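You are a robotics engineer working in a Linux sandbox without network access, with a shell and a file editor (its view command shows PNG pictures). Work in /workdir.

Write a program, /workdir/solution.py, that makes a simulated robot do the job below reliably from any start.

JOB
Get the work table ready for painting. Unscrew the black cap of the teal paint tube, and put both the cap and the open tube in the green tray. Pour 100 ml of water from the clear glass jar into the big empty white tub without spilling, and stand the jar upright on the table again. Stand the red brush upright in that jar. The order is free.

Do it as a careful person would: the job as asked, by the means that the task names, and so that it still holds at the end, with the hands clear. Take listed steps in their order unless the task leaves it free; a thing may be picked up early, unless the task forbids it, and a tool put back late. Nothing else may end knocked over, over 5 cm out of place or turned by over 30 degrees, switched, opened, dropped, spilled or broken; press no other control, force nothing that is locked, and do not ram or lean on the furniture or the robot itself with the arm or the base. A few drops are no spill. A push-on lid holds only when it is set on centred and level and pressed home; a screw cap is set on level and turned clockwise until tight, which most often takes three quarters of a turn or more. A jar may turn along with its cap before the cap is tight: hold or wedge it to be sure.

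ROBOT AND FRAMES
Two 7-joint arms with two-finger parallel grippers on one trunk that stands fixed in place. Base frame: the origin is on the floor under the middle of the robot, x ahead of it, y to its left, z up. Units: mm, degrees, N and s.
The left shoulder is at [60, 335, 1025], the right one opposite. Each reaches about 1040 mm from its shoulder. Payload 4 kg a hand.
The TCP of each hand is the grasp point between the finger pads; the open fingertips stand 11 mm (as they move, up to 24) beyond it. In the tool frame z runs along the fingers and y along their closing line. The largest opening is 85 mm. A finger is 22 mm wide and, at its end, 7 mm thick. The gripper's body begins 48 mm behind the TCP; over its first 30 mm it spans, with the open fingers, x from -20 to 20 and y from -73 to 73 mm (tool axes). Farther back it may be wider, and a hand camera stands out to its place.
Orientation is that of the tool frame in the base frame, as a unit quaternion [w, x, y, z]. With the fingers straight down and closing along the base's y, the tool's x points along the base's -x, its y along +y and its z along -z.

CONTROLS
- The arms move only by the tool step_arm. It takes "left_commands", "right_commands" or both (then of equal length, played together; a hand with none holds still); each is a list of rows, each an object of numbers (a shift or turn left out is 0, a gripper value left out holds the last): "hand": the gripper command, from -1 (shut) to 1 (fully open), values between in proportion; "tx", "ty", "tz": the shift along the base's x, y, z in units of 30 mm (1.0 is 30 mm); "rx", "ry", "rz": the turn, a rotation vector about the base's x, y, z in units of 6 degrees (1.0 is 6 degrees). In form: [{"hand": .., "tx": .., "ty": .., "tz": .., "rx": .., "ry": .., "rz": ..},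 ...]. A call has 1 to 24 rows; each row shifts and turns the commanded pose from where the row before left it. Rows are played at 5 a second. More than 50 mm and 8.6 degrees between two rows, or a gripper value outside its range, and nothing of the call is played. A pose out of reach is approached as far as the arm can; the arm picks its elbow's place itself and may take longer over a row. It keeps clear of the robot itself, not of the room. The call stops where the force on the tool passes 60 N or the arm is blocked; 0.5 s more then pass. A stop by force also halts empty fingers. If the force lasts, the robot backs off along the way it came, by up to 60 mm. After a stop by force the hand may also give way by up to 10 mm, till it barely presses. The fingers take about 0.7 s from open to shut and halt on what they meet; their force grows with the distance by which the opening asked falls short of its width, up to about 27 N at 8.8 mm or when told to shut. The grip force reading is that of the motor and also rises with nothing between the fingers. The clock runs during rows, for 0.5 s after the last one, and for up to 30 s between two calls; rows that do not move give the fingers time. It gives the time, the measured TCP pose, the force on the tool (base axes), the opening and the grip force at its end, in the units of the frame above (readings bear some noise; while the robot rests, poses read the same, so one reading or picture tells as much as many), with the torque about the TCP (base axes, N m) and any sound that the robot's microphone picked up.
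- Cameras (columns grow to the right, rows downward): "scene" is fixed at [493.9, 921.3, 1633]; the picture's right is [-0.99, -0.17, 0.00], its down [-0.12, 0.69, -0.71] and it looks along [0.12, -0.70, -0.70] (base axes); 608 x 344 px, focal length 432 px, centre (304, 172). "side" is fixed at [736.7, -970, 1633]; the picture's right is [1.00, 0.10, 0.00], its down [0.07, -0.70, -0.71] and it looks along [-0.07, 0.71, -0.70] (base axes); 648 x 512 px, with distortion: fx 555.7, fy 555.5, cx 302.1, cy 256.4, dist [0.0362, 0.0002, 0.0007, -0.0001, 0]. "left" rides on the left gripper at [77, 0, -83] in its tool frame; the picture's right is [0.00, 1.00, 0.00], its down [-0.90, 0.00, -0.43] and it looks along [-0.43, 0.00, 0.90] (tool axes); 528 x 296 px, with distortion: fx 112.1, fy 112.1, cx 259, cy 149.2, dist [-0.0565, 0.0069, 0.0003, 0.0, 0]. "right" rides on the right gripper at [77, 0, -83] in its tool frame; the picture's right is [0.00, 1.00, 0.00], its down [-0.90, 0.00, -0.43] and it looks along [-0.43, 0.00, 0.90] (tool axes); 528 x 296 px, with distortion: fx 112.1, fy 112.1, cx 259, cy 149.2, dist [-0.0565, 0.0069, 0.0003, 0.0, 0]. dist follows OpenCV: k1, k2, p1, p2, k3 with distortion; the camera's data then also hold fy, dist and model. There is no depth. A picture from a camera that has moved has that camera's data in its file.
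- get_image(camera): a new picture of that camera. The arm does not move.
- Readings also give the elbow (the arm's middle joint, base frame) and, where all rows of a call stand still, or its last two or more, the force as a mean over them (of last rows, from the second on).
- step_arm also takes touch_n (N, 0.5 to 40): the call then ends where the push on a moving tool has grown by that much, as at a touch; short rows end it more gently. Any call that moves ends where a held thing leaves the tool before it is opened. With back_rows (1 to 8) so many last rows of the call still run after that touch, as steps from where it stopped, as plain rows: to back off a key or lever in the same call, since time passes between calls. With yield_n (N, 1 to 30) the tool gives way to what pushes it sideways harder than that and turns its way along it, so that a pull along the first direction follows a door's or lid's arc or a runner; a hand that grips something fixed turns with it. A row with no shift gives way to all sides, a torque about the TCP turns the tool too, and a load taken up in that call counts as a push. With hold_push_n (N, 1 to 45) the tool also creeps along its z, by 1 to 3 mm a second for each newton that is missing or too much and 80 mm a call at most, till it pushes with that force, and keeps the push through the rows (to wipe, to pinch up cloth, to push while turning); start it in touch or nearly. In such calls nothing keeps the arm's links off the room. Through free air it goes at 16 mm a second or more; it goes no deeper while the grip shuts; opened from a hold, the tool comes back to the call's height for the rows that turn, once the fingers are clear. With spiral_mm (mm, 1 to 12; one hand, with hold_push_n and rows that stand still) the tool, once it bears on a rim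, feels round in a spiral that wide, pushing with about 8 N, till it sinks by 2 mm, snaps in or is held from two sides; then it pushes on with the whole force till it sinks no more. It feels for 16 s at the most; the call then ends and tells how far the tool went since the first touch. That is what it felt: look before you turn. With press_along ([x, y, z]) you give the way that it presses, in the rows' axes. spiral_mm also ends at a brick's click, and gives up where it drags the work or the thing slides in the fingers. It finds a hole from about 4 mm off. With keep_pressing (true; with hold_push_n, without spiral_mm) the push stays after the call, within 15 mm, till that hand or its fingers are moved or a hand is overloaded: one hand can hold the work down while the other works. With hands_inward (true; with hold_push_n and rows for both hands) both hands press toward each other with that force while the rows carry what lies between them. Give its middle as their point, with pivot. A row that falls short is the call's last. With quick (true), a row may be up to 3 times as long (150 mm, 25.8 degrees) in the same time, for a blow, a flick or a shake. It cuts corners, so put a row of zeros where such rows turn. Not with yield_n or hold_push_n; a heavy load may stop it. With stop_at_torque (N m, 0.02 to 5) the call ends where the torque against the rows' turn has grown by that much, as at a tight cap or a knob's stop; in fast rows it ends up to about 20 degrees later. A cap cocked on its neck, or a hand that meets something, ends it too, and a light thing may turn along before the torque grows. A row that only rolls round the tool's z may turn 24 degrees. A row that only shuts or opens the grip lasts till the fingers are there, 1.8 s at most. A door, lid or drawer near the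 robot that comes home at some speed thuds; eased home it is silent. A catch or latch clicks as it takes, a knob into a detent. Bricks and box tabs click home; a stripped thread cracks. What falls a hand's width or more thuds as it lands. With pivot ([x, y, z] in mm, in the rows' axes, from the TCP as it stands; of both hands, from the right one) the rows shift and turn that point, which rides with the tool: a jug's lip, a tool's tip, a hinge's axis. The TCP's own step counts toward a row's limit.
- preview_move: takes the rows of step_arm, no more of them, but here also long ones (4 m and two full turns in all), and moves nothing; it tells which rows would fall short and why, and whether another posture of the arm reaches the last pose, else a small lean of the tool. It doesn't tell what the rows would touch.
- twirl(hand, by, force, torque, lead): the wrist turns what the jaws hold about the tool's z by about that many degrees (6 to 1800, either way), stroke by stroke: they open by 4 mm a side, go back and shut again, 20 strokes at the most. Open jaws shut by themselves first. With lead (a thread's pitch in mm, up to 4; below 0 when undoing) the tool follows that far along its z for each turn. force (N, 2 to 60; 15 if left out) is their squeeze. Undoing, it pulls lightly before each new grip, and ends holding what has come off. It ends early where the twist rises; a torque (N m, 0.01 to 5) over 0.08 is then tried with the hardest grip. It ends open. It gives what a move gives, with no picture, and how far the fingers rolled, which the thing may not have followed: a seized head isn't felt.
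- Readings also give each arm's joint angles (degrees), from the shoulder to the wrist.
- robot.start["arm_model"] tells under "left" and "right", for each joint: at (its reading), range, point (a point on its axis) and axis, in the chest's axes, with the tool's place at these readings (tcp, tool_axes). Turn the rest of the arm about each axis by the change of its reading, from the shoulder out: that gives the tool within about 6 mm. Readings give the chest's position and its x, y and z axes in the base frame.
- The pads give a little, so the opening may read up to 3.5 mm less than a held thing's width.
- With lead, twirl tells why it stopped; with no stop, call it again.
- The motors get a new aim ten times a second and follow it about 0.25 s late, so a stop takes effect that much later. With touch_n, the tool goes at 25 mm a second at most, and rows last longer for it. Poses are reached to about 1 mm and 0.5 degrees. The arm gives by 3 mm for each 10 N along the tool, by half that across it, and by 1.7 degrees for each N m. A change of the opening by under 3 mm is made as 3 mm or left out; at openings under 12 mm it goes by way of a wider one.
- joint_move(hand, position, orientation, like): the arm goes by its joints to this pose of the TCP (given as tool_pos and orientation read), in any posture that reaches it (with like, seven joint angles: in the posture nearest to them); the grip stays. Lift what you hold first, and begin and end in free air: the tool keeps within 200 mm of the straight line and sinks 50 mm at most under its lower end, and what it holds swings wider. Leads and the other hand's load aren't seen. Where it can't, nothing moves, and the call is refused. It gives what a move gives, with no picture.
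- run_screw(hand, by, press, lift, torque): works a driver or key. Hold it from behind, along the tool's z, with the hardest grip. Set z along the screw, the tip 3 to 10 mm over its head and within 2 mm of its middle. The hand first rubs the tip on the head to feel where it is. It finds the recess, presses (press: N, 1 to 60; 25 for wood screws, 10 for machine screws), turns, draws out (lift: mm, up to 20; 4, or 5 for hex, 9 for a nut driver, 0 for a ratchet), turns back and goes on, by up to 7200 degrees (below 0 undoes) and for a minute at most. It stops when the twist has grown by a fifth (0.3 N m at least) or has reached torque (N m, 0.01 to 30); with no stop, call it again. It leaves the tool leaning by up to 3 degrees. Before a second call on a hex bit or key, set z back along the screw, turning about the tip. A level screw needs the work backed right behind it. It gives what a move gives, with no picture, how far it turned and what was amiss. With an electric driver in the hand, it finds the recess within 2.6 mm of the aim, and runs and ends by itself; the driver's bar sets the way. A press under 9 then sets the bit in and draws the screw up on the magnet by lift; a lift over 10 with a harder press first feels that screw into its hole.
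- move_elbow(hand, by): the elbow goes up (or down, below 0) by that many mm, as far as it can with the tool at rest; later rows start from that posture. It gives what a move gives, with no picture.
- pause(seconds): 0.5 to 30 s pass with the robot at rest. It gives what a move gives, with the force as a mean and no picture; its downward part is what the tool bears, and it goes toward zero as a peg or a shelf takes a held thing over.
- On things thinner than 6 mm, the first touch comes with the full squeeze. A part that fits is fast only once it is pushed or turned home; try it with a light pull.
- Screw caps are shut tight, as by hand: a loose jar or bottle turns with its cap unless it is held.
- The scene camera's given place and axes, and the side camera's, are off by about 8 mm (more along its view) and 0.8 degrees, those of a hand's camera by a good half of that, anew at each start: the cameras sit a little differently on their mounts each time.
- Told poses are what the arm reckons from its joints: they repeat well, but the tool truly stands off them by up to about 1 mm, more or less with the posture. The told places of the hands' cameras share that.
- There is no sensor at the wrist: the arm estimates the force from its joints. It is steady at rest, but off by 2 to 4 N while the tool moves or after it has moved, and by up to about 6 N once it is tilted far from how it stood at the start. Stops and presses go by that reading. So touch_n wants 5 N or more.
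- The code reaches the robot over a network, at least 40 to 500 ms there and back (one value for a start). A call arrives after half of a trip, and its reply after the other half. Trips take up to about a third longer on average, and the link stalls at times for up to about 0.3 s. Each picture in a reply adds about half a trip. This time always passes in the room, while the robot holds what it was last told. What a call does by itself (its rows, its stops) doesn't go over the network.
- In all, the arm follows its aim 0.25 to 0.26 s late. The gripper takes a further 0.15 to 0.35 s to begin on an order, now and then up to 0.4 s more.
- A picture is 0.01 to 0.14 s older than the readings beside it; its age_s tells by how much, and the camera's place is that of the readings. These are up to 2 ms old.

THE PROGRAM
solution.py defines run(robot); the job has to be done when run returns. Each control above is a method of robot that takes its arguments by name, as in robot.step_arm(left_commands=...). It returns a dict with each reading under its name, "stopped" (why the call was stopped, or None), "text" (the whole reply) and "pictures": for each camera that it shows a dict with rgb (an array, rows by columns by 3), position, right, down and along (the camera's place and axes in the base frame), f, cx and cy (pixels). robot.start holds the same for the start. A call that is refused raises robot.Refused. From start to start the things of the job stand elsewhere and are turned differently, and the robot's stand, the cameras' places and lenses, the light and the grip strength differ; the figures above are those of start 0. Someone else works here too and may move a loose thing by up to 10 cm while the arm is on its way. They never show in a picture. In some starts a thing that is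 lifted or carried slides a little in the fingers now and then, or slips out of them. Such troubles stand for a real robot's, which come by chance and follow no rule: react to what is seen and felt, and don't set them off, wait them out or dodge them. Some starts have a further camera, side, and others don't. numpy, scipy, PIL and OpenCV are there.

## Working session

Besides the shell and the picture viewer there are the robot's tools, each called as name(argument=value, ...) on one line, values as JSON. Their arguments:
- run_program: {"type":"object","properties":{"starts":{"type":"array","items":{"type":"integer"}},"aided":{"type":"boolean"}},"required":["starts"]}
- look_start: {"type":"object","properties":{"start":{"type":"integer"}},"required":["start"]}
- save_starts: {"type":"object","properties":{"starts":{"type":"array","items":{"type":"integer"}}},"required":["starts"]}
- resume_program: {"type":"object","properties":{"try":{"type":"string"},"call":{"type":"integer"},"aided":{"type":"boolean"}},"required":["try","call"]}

Start 0 reads:
t: 0.0
left_tool_pos: [438.4, 138.6, 1107.6]
left_orientation: [0.001, 0.0, 1.0, 0.0]
left_ft_force: [0.0, 0.0, 0.0]
left_wrist_torque: [0.0, 0.0, 0.0]
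left_gripper_width: 85.1
left_grasp_force: 0.0
left_joint angles: [2.9, 18.3, -34.5, 76.5, 10.3, 88.2, 143.7]
left_elbow: [189.0, 329.9, 1425.0]
right_tool_pos: [429.4, -163.5, 1145.7]
right_orientation: [0.0, 0.0, 1.0, 0.0]
right_ft_force: [0.0, 0.0, 0.0]
right_wrist_torque: [0.0, 0.0, 0.0]
right_gripper_width: 85.1
right_grasp_force: 0.1
right_joint angles: [0.7, 15.2, -32.8, 73.0, 8.2, 94.1, 148.1]
right_elbow: [167.1, -334.9, 1432.1]
chest position: [0.0, -0.0, 1024.8]
chest axes: [[1.0, 0.0, 0.0], [0.0, 1.0, 0.0], [0.0, 0.0, 1.0]]
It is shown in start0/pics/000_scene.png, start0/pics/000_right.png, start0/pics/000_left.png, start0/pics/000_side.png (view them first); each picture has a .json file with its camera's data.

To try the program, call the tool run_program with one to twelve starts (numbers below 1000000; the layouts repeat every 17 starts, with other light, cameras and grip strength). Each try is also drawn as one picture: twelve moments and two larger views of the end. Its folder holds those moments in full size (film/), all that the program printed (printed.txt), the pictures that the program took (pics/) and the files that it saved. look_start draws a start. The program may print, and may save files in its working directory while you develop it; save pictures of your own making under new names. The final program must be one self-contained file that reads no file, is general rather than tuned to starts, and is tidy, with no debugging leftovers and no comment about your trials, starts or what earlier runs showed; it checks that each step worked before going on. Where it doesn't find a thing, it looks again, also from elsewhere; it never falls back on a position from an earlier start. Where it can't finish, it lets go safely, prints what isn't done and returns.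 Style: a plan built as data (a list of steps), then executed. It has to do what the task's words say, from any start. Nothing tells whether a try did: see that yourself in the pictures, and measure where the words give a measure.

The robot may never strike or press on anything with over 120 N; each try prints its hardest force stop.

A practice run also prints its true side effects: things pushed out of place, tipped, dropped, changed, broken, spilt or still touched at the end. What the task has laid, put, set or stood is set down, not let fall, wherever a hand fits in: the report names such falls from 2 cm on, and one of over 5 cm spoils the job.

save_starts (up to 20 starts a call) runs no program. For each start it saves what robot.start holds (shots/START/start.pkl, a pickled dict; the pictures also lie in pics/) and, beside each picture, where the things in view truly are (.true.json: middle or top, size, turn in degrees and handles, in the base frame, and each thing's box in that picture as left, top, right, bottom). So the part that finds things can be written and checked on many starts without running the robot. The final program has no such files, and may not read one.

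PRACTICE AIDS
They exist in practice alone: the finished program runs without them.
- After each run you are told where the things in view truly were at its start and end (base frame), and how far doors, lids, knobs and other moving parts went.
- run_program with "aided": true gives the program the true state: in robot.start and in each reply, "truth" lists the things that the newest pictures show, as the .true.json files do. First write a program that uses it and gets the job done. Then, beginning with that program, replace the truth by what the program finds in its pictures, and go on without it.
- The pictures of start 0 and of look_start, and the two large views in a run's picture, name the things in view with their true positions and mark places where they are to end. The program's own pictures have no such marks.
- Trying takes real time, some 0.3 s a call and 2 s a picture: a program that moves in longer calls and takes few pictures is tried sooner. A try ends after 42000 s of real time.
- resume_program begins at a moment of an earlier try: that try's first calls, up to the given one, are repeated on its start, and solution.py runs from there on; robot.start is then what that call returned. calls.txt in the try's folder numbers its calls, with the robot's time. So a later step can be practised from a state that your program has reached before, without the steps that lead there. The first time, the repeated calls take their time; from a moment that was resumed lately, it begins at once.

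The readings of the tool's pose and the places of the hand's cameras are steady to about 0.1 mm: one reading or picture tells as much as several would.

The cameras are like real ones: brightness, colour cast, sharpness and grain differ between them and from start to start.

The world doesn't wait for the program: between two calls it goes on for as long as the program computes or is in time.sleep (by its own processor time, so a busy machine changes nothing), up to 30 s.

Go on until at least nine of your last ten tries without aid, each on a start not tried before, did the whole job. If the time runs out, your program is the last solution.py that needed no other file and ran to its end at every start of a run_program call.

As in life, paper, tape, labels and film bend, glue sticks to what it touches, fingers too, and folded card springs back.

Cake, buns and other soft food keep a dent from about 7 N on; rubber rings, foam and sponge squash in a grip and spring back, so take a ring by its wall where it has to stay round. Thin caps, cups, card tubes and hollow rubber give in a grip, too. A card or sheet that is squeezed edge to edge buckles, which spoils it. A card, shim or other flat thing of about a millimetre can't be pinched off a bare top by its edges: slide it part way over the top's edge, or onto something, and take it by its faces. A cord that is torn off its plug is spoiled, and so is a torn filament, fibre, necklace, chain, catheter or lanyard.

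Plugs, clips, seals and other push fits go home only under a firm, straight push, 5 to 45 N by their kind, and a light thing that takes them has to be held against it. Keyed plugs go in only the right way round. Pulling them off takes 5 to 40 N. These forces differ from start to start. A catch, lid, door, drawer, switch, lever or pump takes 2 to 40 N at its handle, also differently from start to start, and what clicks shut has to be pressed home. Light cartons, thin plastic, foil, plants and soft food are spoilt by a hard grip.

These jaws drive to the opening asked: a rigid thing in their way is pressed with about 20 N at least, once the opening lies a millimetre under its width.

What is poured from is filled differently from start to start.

```bash
cd /workdir; ls -laR . | head -50; for f in start0/pics/*.json; do echo $f; cat $f; echo; done; nproc; free -g; python3 -V; pip list 2>/dev/null
```

```text
.:
total 16
drwxr-xr-x  4 agent agent 4096 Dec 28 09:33 .
drwxr-xr-x 22 root  root  4096 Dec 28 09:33 ..
drwxr-xr-x  2 agent agent 4096 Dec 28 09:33 pics
drwxr-xr-x  3 agent agent 4096 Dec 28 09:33 start0

./pics:
total 8
drwxr-xr-x 2 agent agent 4096 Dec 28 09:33 .
drwxr-xr-x 4 agent agent 4096 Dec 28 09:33 ..

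./start0:
total 12
drwxr-xr-x 3 agent agent 4096 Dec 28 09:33 .
drwxr-xr-x 4 agent agent 4096 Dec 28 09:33 ..
drwxr-xr-x 2 agent agent 4096 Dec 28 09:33 pics

./start0/pics:
total 1360
drwxr-xr-x 2 agent agent   4096 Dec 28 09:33 .
drwxr-xr-x 3 agent agent   4096 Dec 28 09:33 ..
-rw-r--r-- 1 agent agent    268 Jan  1  1970 000_left.json
-rw-r--r-- 1 agent agent 206368 Jan  1  1970 000_left.png
-rw-r--r-- 1 agent agent    270 Jan  1  1970 000_right.json
-rw-r--r-- 1 agent agent 221661 Jan  1  1970 000_right.png
-rw-r--r-- 1 agent agent    195 Jan  1  1970 000_scene.json
-rw-r--r-- 1 agent agent 397495 Jan  1  1970 000_scene.png
-rw-r--r-- 1 agent agent    274 Jan  1  1970 000_side.json
-rw-r--r-- 1 agent agent 530810 Jan  1  1970 000_side.png
start0/pics/000_left.json
{"position": [360.4, 139.4, 1190.4], "right": [0.0004, 1.0, 0.0005], "down": [0.9021, -0.0006, 0.4314], "along": [0.4314, 0.0002, -0.9021], "f": 112.1, "cx": 259.0, "cy": 149.2, "fy": 112.1, "dist": [-0.0565, 0.0069, 0.0003, 0.0, 0], "model": "radial", "age_s": 0.095}
start0/pics/000_right.json
{"position": [353.1, -164.2, 1229.7], "right": [-0.0006, 1.0, -0.0002], "down": [0.9025, 0.0006, 0.4309], "along": [0.4309, 0.0002, -0.9025], "f": 112.1, "cx": 259.0, "cy": 149.2, "fy": 112.1, "dist": [-0.0565, 0.0069, 0.0003, 0.0, 0], "model": "radial", "age_s": 0.093}
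start0/pics/000_scene.json
{"position": [493.9, 921.3, 1633.0], "right": [-0.9851, -0.1722, 0.0], "down": [-0.1213, 0.6937, -0.71], "along": [0.1223, -0.6994, -0.7042], "f": 432.3, "cx": 304.0, "cy": 172.0, "age_s": 0.112}
start0/pics/000_side.json
{"position": [736.7, -970.0, 1633.0], "right": [0.9955, 0.0952, 0.0], "down": [0.0667, -0.6979, -0.7131], "along": [-0.0679, 0.7099, -0.7011], "f": 555.7, "cx": 302.1, "cy": 256.4, "fy": 555.5, "dist": [0.0362, 0.0002, 0.0007, -0.0001, 0], "model": "radial", "age_s": 0.126}
2
               total        used        free      shared  buff/cache   available
Mem:               3           0           3           0           0           3
Swap:              0           0           0
Python 3.13.15
```

View /workdir/start0/pics/000_scene.png

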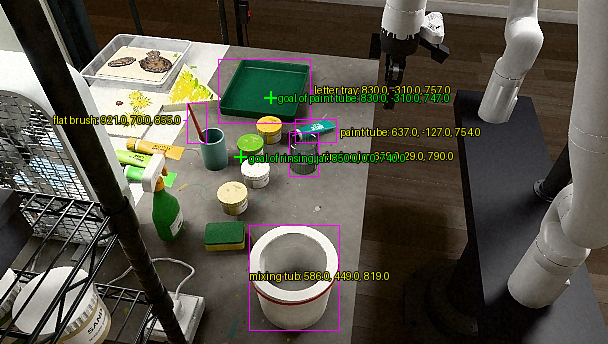

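View /workdir/start0/pics/000_side.png

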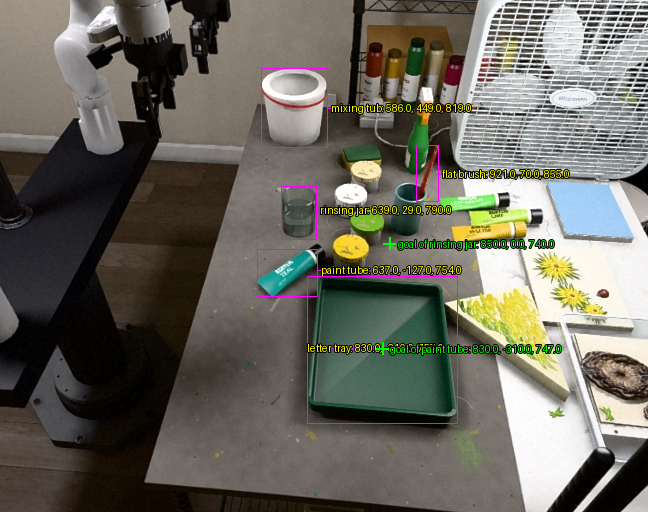

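View /workdir/start0/pics/000_left.png

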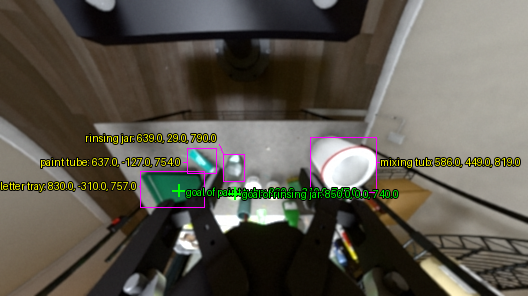

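View /workdir/start0/pics/000_right.png

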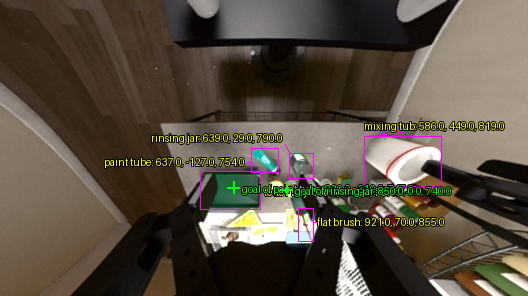

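save_starts(starts=[0,1,2,3,4,5,6,7,8,9,10,11,12,13,14,15,16])

```text
shots/0: start.pkl, pics/000_scene.true.json, pics/000_right.true.json, pics/000_left.true.json, pics/000_side.true.json
shots/1: start.pkl, pics/000_scene.true.json, pics/000_right.true.json, pics/000_left.true.json, pics/000_side.true.json
shots/2: start.pkl, pics/000_scene.true.json, pics/000_right.true.json, pics/000_left.true.json, pics/000_side.true.json
shots/3: start.pkl, pics/000_scene.true.json, pics/000_right.true.json, pics/000_left.true.json, pics/000_side.true.json
shots/4: start.pkl, pics/000_scene.true.json, pics/000_right.true.json, pics/000_left.true.json, pics/000_side.true.json
shots/5: start.pkl, pics/000_scene.true.json, pics/000_right.true.json, pics/000_left.true.json, pics/000_side.true.json
shots/6: start.pkl, pics/000_scene.true.json, pics/000_right.true.json, pics/000_left.true.json, pics/000_side.true.json
shots/7: start.pkl, pics/000_scene.true.json, pics/000_right.true.json, pics/000_left.true.json, pics/000_side.true.json
shots/8: start.pkl, pics/000_scene.true.json, pics/000_right.true.json, pics/000_left.true.json, pics/000_side.true.json
shots/9: start.pkl, pics/000_scene.true.json, pics/000_right.true.json, pics/000_left.true.json, pics/000_side.true.json
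shots/10: start.pkl, pics/000_scene.true.json, pics/000_right.true.json, pics/000_left.true.json, pics/000_side.true.json
shots/11: start.pkl, pics/000_scene.true.json, pics/000_right.true.json, pics/000_left.true.json, pics/000_side.true.json
shots/12: start.pkl, pics/000_scene.true.json, pics/000_right.true.json, pics/000_left.true.json, pics/000_side.true.json
shots/13: start.pkl, pics/000_scene.true.json, pics/000_right.true.json, pics/000_left.true.json, pics/000_side.true.json
shots/14: start.pkl, pics/000_scene.true.json, pics/000_right.true.json, pics/000_left.true.json, pics/000_side.true.json
shots/15: start.pkl, pics/000_scene.true.json, pics/000_right.true.json, pics/000_left.true.json, pics/000_side.true.json
shots/16: start.pkl, pics/000_scene.true.json, pics/000_right.true.json, pics/000_left.true.json, pics/000_side.true.json
```

```bash
cd /workdir; python3 -c "
import numpy, scipy, PIL, cv2
print(numpy.__version__, scipy.__version__, PIL.__version__, cv2.__version__)
try:
    import matplotlib; print(matplotlib.__version__)
except Exception as e: print(e)
"; ls -R shots | head -40; which gcc g++ cc
```

```text
2.3.5 1.16.1 12.3.0 4.12.0
No module named 'matplotlib'
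shots:
0
1
10
11
12
13
14
15
16
2
3
4
5
6
7
8
9

shots/0:
pics
start.pkl

shots/0/pics:
000_left.json
000_left.png
000_left.true.json
000_right.json
000_right.png
000_right.true.json
000_scene.json
000_scene.png
000_scene.true.json
000_side.json
000_side.png
000_side.true.json

shots/1:
pics
start.pklwhich: no gcc in (/usr/local/sbin:/usr/local/bin:/usr/sbin:/usr/bin:/sbin:/bin)
which: no g++ in (/usr/local/sbin:/usr/local/bin:/usr/sbin:/usr/bin:/sbin:/bin)
which: no cc in (/usr/local/sbin:/usr/local/bin:/usr/sbin:/usr/bin:/sbin:/bin)
```

```bash
cd /workdir; cat shots/0/pics/000_scene.true.json; echo; cat shots/0/pics/000_side.true.json; echo; python3 -c "
import pickle, numpy as np
d=pickle.load(open('shots/0/start.pkl','rb'))
for k,v in d.items():
    if k=='pictures':
        for c,p in v.items():
            print(c,{a:(b if a!='rgb' else (b.shape,b.dtype)) for a,b in p.items()})
    else: print(k,v)
"
```

```text
{"time_s": 0.0, "things": [{"name": "paint tube", "centre": [637.0, -127.0, 754.0], "size": [38.0, 55.0, 149.0], "yaw": 90.0, "tilt": 85, "foot_top_z": [726.0, 781.0], "box": [295, 119, 336, 142]}, {"name": "letter tray", "centre": [830.0, -310.0, 757.0], "size": [300.0, 250.0, 35.0], "yaw": 90.0, "tilt": 0, "foot_top_z": [740.0, 775.0], "box": [218, 59, 310, 123]}, {"name": "rinsing jar", "centre": [639.0, 29.0, 790.0], "size": [80.0, 78.0, 100.0], "yaw": 139.0, "tilt": 0, "foot_top_z": [740.0, 840.0], "box": [289, 132, 318, 176]}, {"name": "mixing tub", "centre": [586.0, 449.0, 819.0], "size": [178.0, 174.0, 158.0], "yaw": -42.0, "tilt": 0, "foot_top_z": [740.0, 898.0], "box": [249, 225, 339, 330]}, {"name": "work table", "top": [850.0, 0.0, 740.0], "size": [740.0, 1160.0], "yaw": 0.0}, {"name": "flat brush", "centre": [921.0, 70.0, 855.0], "size": [14.0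, 10.0, 216.0], "yaw": 110.0, "tilt": 8, "foot_top_z": [748.0, 963.0], "box": [187, 103, 206, 143]}]}
{"time_s": 0.0, "things": [{"name": "paint tube", "centre": [637.0, -127.0, 754.0], "size": [38.0, 55.0, 149.0], "yaw": 90.0, "tilt": 85, "foot_top_z": [726.0, 781.0], "box": [257, 249, 317, 296]}, {"name": "letter tray", "centre": [830.0, -310.0, 757.0], "size": [300.0, 250.0, 35.0], "yaw": 90.0, "tilt": 0, "foot_top_z": [740.0, 775.0], "box": [307, 276, 457, 423]}, {"name": "rinsing jar", "centre": [639.0, 29.0, 790.0], "size": [80.0, 78.0, 100.0], "yaw": 139.0, "tilt": 0, "foot_top_z": [740.0, 840.0], "box": [281, 186, 316, 239]}, {"name": "mixing tub", "centre": [586.0, 449.0, 819.0], "size": [178.0, 174.0, 158.0], "yaw": -42.0, "tilt": 0, "foot_top_z": [740.0, 898.0], "box": [261, 68, 327, 147]}, {"name": "work table", "top": [850.0, 0.0, 740.0], "size": [740.0, 1160.0], "yaw": 0.0}, {"name": "flat brush", "centre": [921.0, 70.0, 855.0], "size": [14.0, 10.0, 216.0], "yaw": 110.0, "tilt": 8, "foot_top_z": [748.0, 963.0], "box": [416, 145, 438, 201]}]}
stopped None
text t: 0.0
left_tool_pos: [438.4, 138.6, 1107.6]
left_orientation: [0.001, 0.0, 1.0, 0.0]
left_ft_force: [0.0, 0.0, 0.0]
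left_wrist_torque: [0.0, 0.0, 0.0]
left_gripper_width: 85.1
left_grasp_force: 0.0
left_joint angles: [2.9, 18.3, -34.5, 76.5, 10.3, 88.2, 143.7]
left_elbow: [189.0, 329.9, 1425.0]
right_tool_pos: [429.4, -163.5, 1145.7]
right_orientation: [0.0, 0.0, 1.0, 0.0]
right_ft_force: [0.0, 0.0, 0.0]
right_wrist_torque: [0.0, 0.0, 0.0]
right_gripper_width: 85.1
right_grasp_force: 0.1
right_joint angles: [0.7, 15.2, -32.8, 73.0, 8.2, 94.1, 148.1]
right_elbow: [167.1, -334.9, 1432.1]
chest position: [0.0, -0.0, 1024.8]
chest axes: [[1.0, 0.0, 0.0], [0.0, 1.0, 0.0], [0.0, 0.0, 1.0]]
t 0.0
left_tool_pos [438.4, 138.6, 1107.6]
left_orientation [0.001, 0.0, 1.0, 0.0]
left_ft_force [0.0, 0.0, 0.0]
left_wrist_torque [0.0, 0.0, 0.0]
left_gripper_width 85.1
left_grasp_force 0.0
left_joint angles [2.9, 18.3, -34.5, 76.5, 10.3, 88.2, 143.7]
left_elbow [189.0, 329.9, 1425.0]
right_tool_pos [429.4, -163.5, 1145.7]
right_orientation [0.0, 0.0, 1.0, 0.0]
right_ft_force [0.0, 0.0, 0.0]
right_wrist_torque [0.0, 0.0, 0.0]
right_gripper_width 85.1
right_grasp_force 0.1
right_joint angles [0.7, 15.2, -32.8, 73.0, 8.2, 94.1, 148.1]
right_elbow [167.1, -334.9, 1432.1]
chest position [0.0, -0.0, 1024.8]
chest axes [[1.0, 0.0, 0.0], [0.0, 1.0, 0.0], [0.0, 0.0, 1.0]]
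scene {'position': array([ 493.9,  921.3, 1633. ]), 'right': array([-0.9851, -0.1722,  0.    ]), 'down': array([-0.1213,  0.6937, -0.71  ]), 'along': array([ 0.1223, -0.6994, -0.7042]), 'f': 432.3, 'cx': 304.0, 'cy': 172.0, 'age_s': 0.112, 'rgb': ((344, 608, 3), dtype('uint8'))}
right {'position': array([ 353.1, -164.2, 1229.7]), 'right': array([-6.e-04,  1.e+00, -2.e-04]), 'down': array([9.025e-01, 6.000e-04, 4.309e-01]), 'along': array([ 4.309e-01,  2.000e-04, -9.025e-01]), 'f': 112.1, 'cx': 259.0, 'cy': 149.2, 'fy': 112.1, 'dist': array([-0.0565,  0.0069,  0.0003,  0.    ,  0.    ]), 'model': 'radial', 'age_s': 0.093, 'rgb': ((296, 528, 3), dtype('uint8'))}
left {'position': array([ 360.4,  139.4, 1190.4]), 'right': array([4.e-04, 1.e+00, 5.e-04]), 'down': array([ 9.021e-01, -6.000e-04,  4.314e-01]), 'along': array([ 4.314e-01,  2.000e-04, -9.021e-01]), 'f': 112.1, 'cx': 259.0, 'cy': 149.2, 'fy': 112.1, 'dist': array([-0.0565,  0.0069,  0.0003,  0.    ,  0.    ]), 'model': 'radial', 'age_s': 0.095, 'rgb': ((296, 528, 3), dtype('uint8'))}
side {'position': array([ 736.7, -970. , 1633. ]), 'right': array([0.9955, 0.0952, 0.    ]), 'down': array([ 0.0667, -0.6979, -0.7131]), 'along': array([-0.0679,  0.7099, -0.7011]), 'f': 555.7, 'cx': 302.1, 'cy': 256.4, 'fy': 555.5, 'dist': array([ 0.0362,  0.0002,  0.0007, -0.0001,  0.    ]), 'model': 'radial', 'age_s': 0.126, 'rgb': ((512, 648, 3), dtype('uint8'))}
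arm_model {'left': {'at': [2.9, 18.28, -34.49, 76.55, 10.31, 88.2, 143.67], 'range': [[-175.0, 175.0], [-126.0, 126.0], [-175.0, 175.0], [2.0, 145.0], [-175.0, 175.0], [-117.0, 117.0], [-175.0, 175.0]], 'point': [[60.0, 330.0, -128.4], [60.3, 335.4, 0.0], [126.5, 338.4, 199.8], [188.7, 330.0, 400.7], [352.8, 201.4, 395.4], [438.0, 138.6, 392.2], [438.2, 138.5, 224.7]], 'axis': [[0.0, 0.0, -1.0], [0.0507, 0.9987, 0.0], [0.3132, -0.0159, 0.9495], [0.5787, 0.7959, -0.1776], [0.8052, -0.5923, -0.0305], [0.5926, 0.8055, 0.0013], [0.0015, 0.0005, -1.0]], 'slides': [False, False, False, False, False, False, False], 'tcp': [438.4, 138.6, 82.7], 'tool_axes': [[-1.0, 0.0002, -0.0015], [0.0002, 1.0, 0.0005], [0.0015, 0.0005, -1.0]]}, 'right': {'at': [0.69, 15.15, -32.78, 73.03, 8.19, 94.07, 148.08], 'range': [[-175.0, 175.0], [-126.0, 126.0], [-175.0, 175.0], [2.0, 145.0], [-175.0, 175.0], [-117.0, 117.0], [-175.0, 175.0]], 'point': [[60.0, -330.0, -128.4], [60.1, -335.4, 0.0], [115.1, -341.1, 203.1], [166.7, -335.1, 407.0], [339.7, -219.7, 422.8], [429.2, -163.6, 430.4], [429.3, -163.5, 262.9]], 'axis': [[0.0, 0.0, 1.0], [-0.0121, 0.9999, 0.0], [-0.2614, -0.0032, -0.9652], [-0.5328, 0.8343, 0.1415], [-0.8461, -0.5282, -0.0714], [-0.5295, 0.8483, -0.0005], [-0.0007, 0.0002, 1.0]], 'slides': [False, False, False, False, False, False, False], 'tcp': [429.4, -163.5, 120.9], 'tool_axes': [[-1.0, -0.0008, -0.0007], [-0.0008, 1.0, -0.0002], [0.0007, -0.0002, -1.0]]}}
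```

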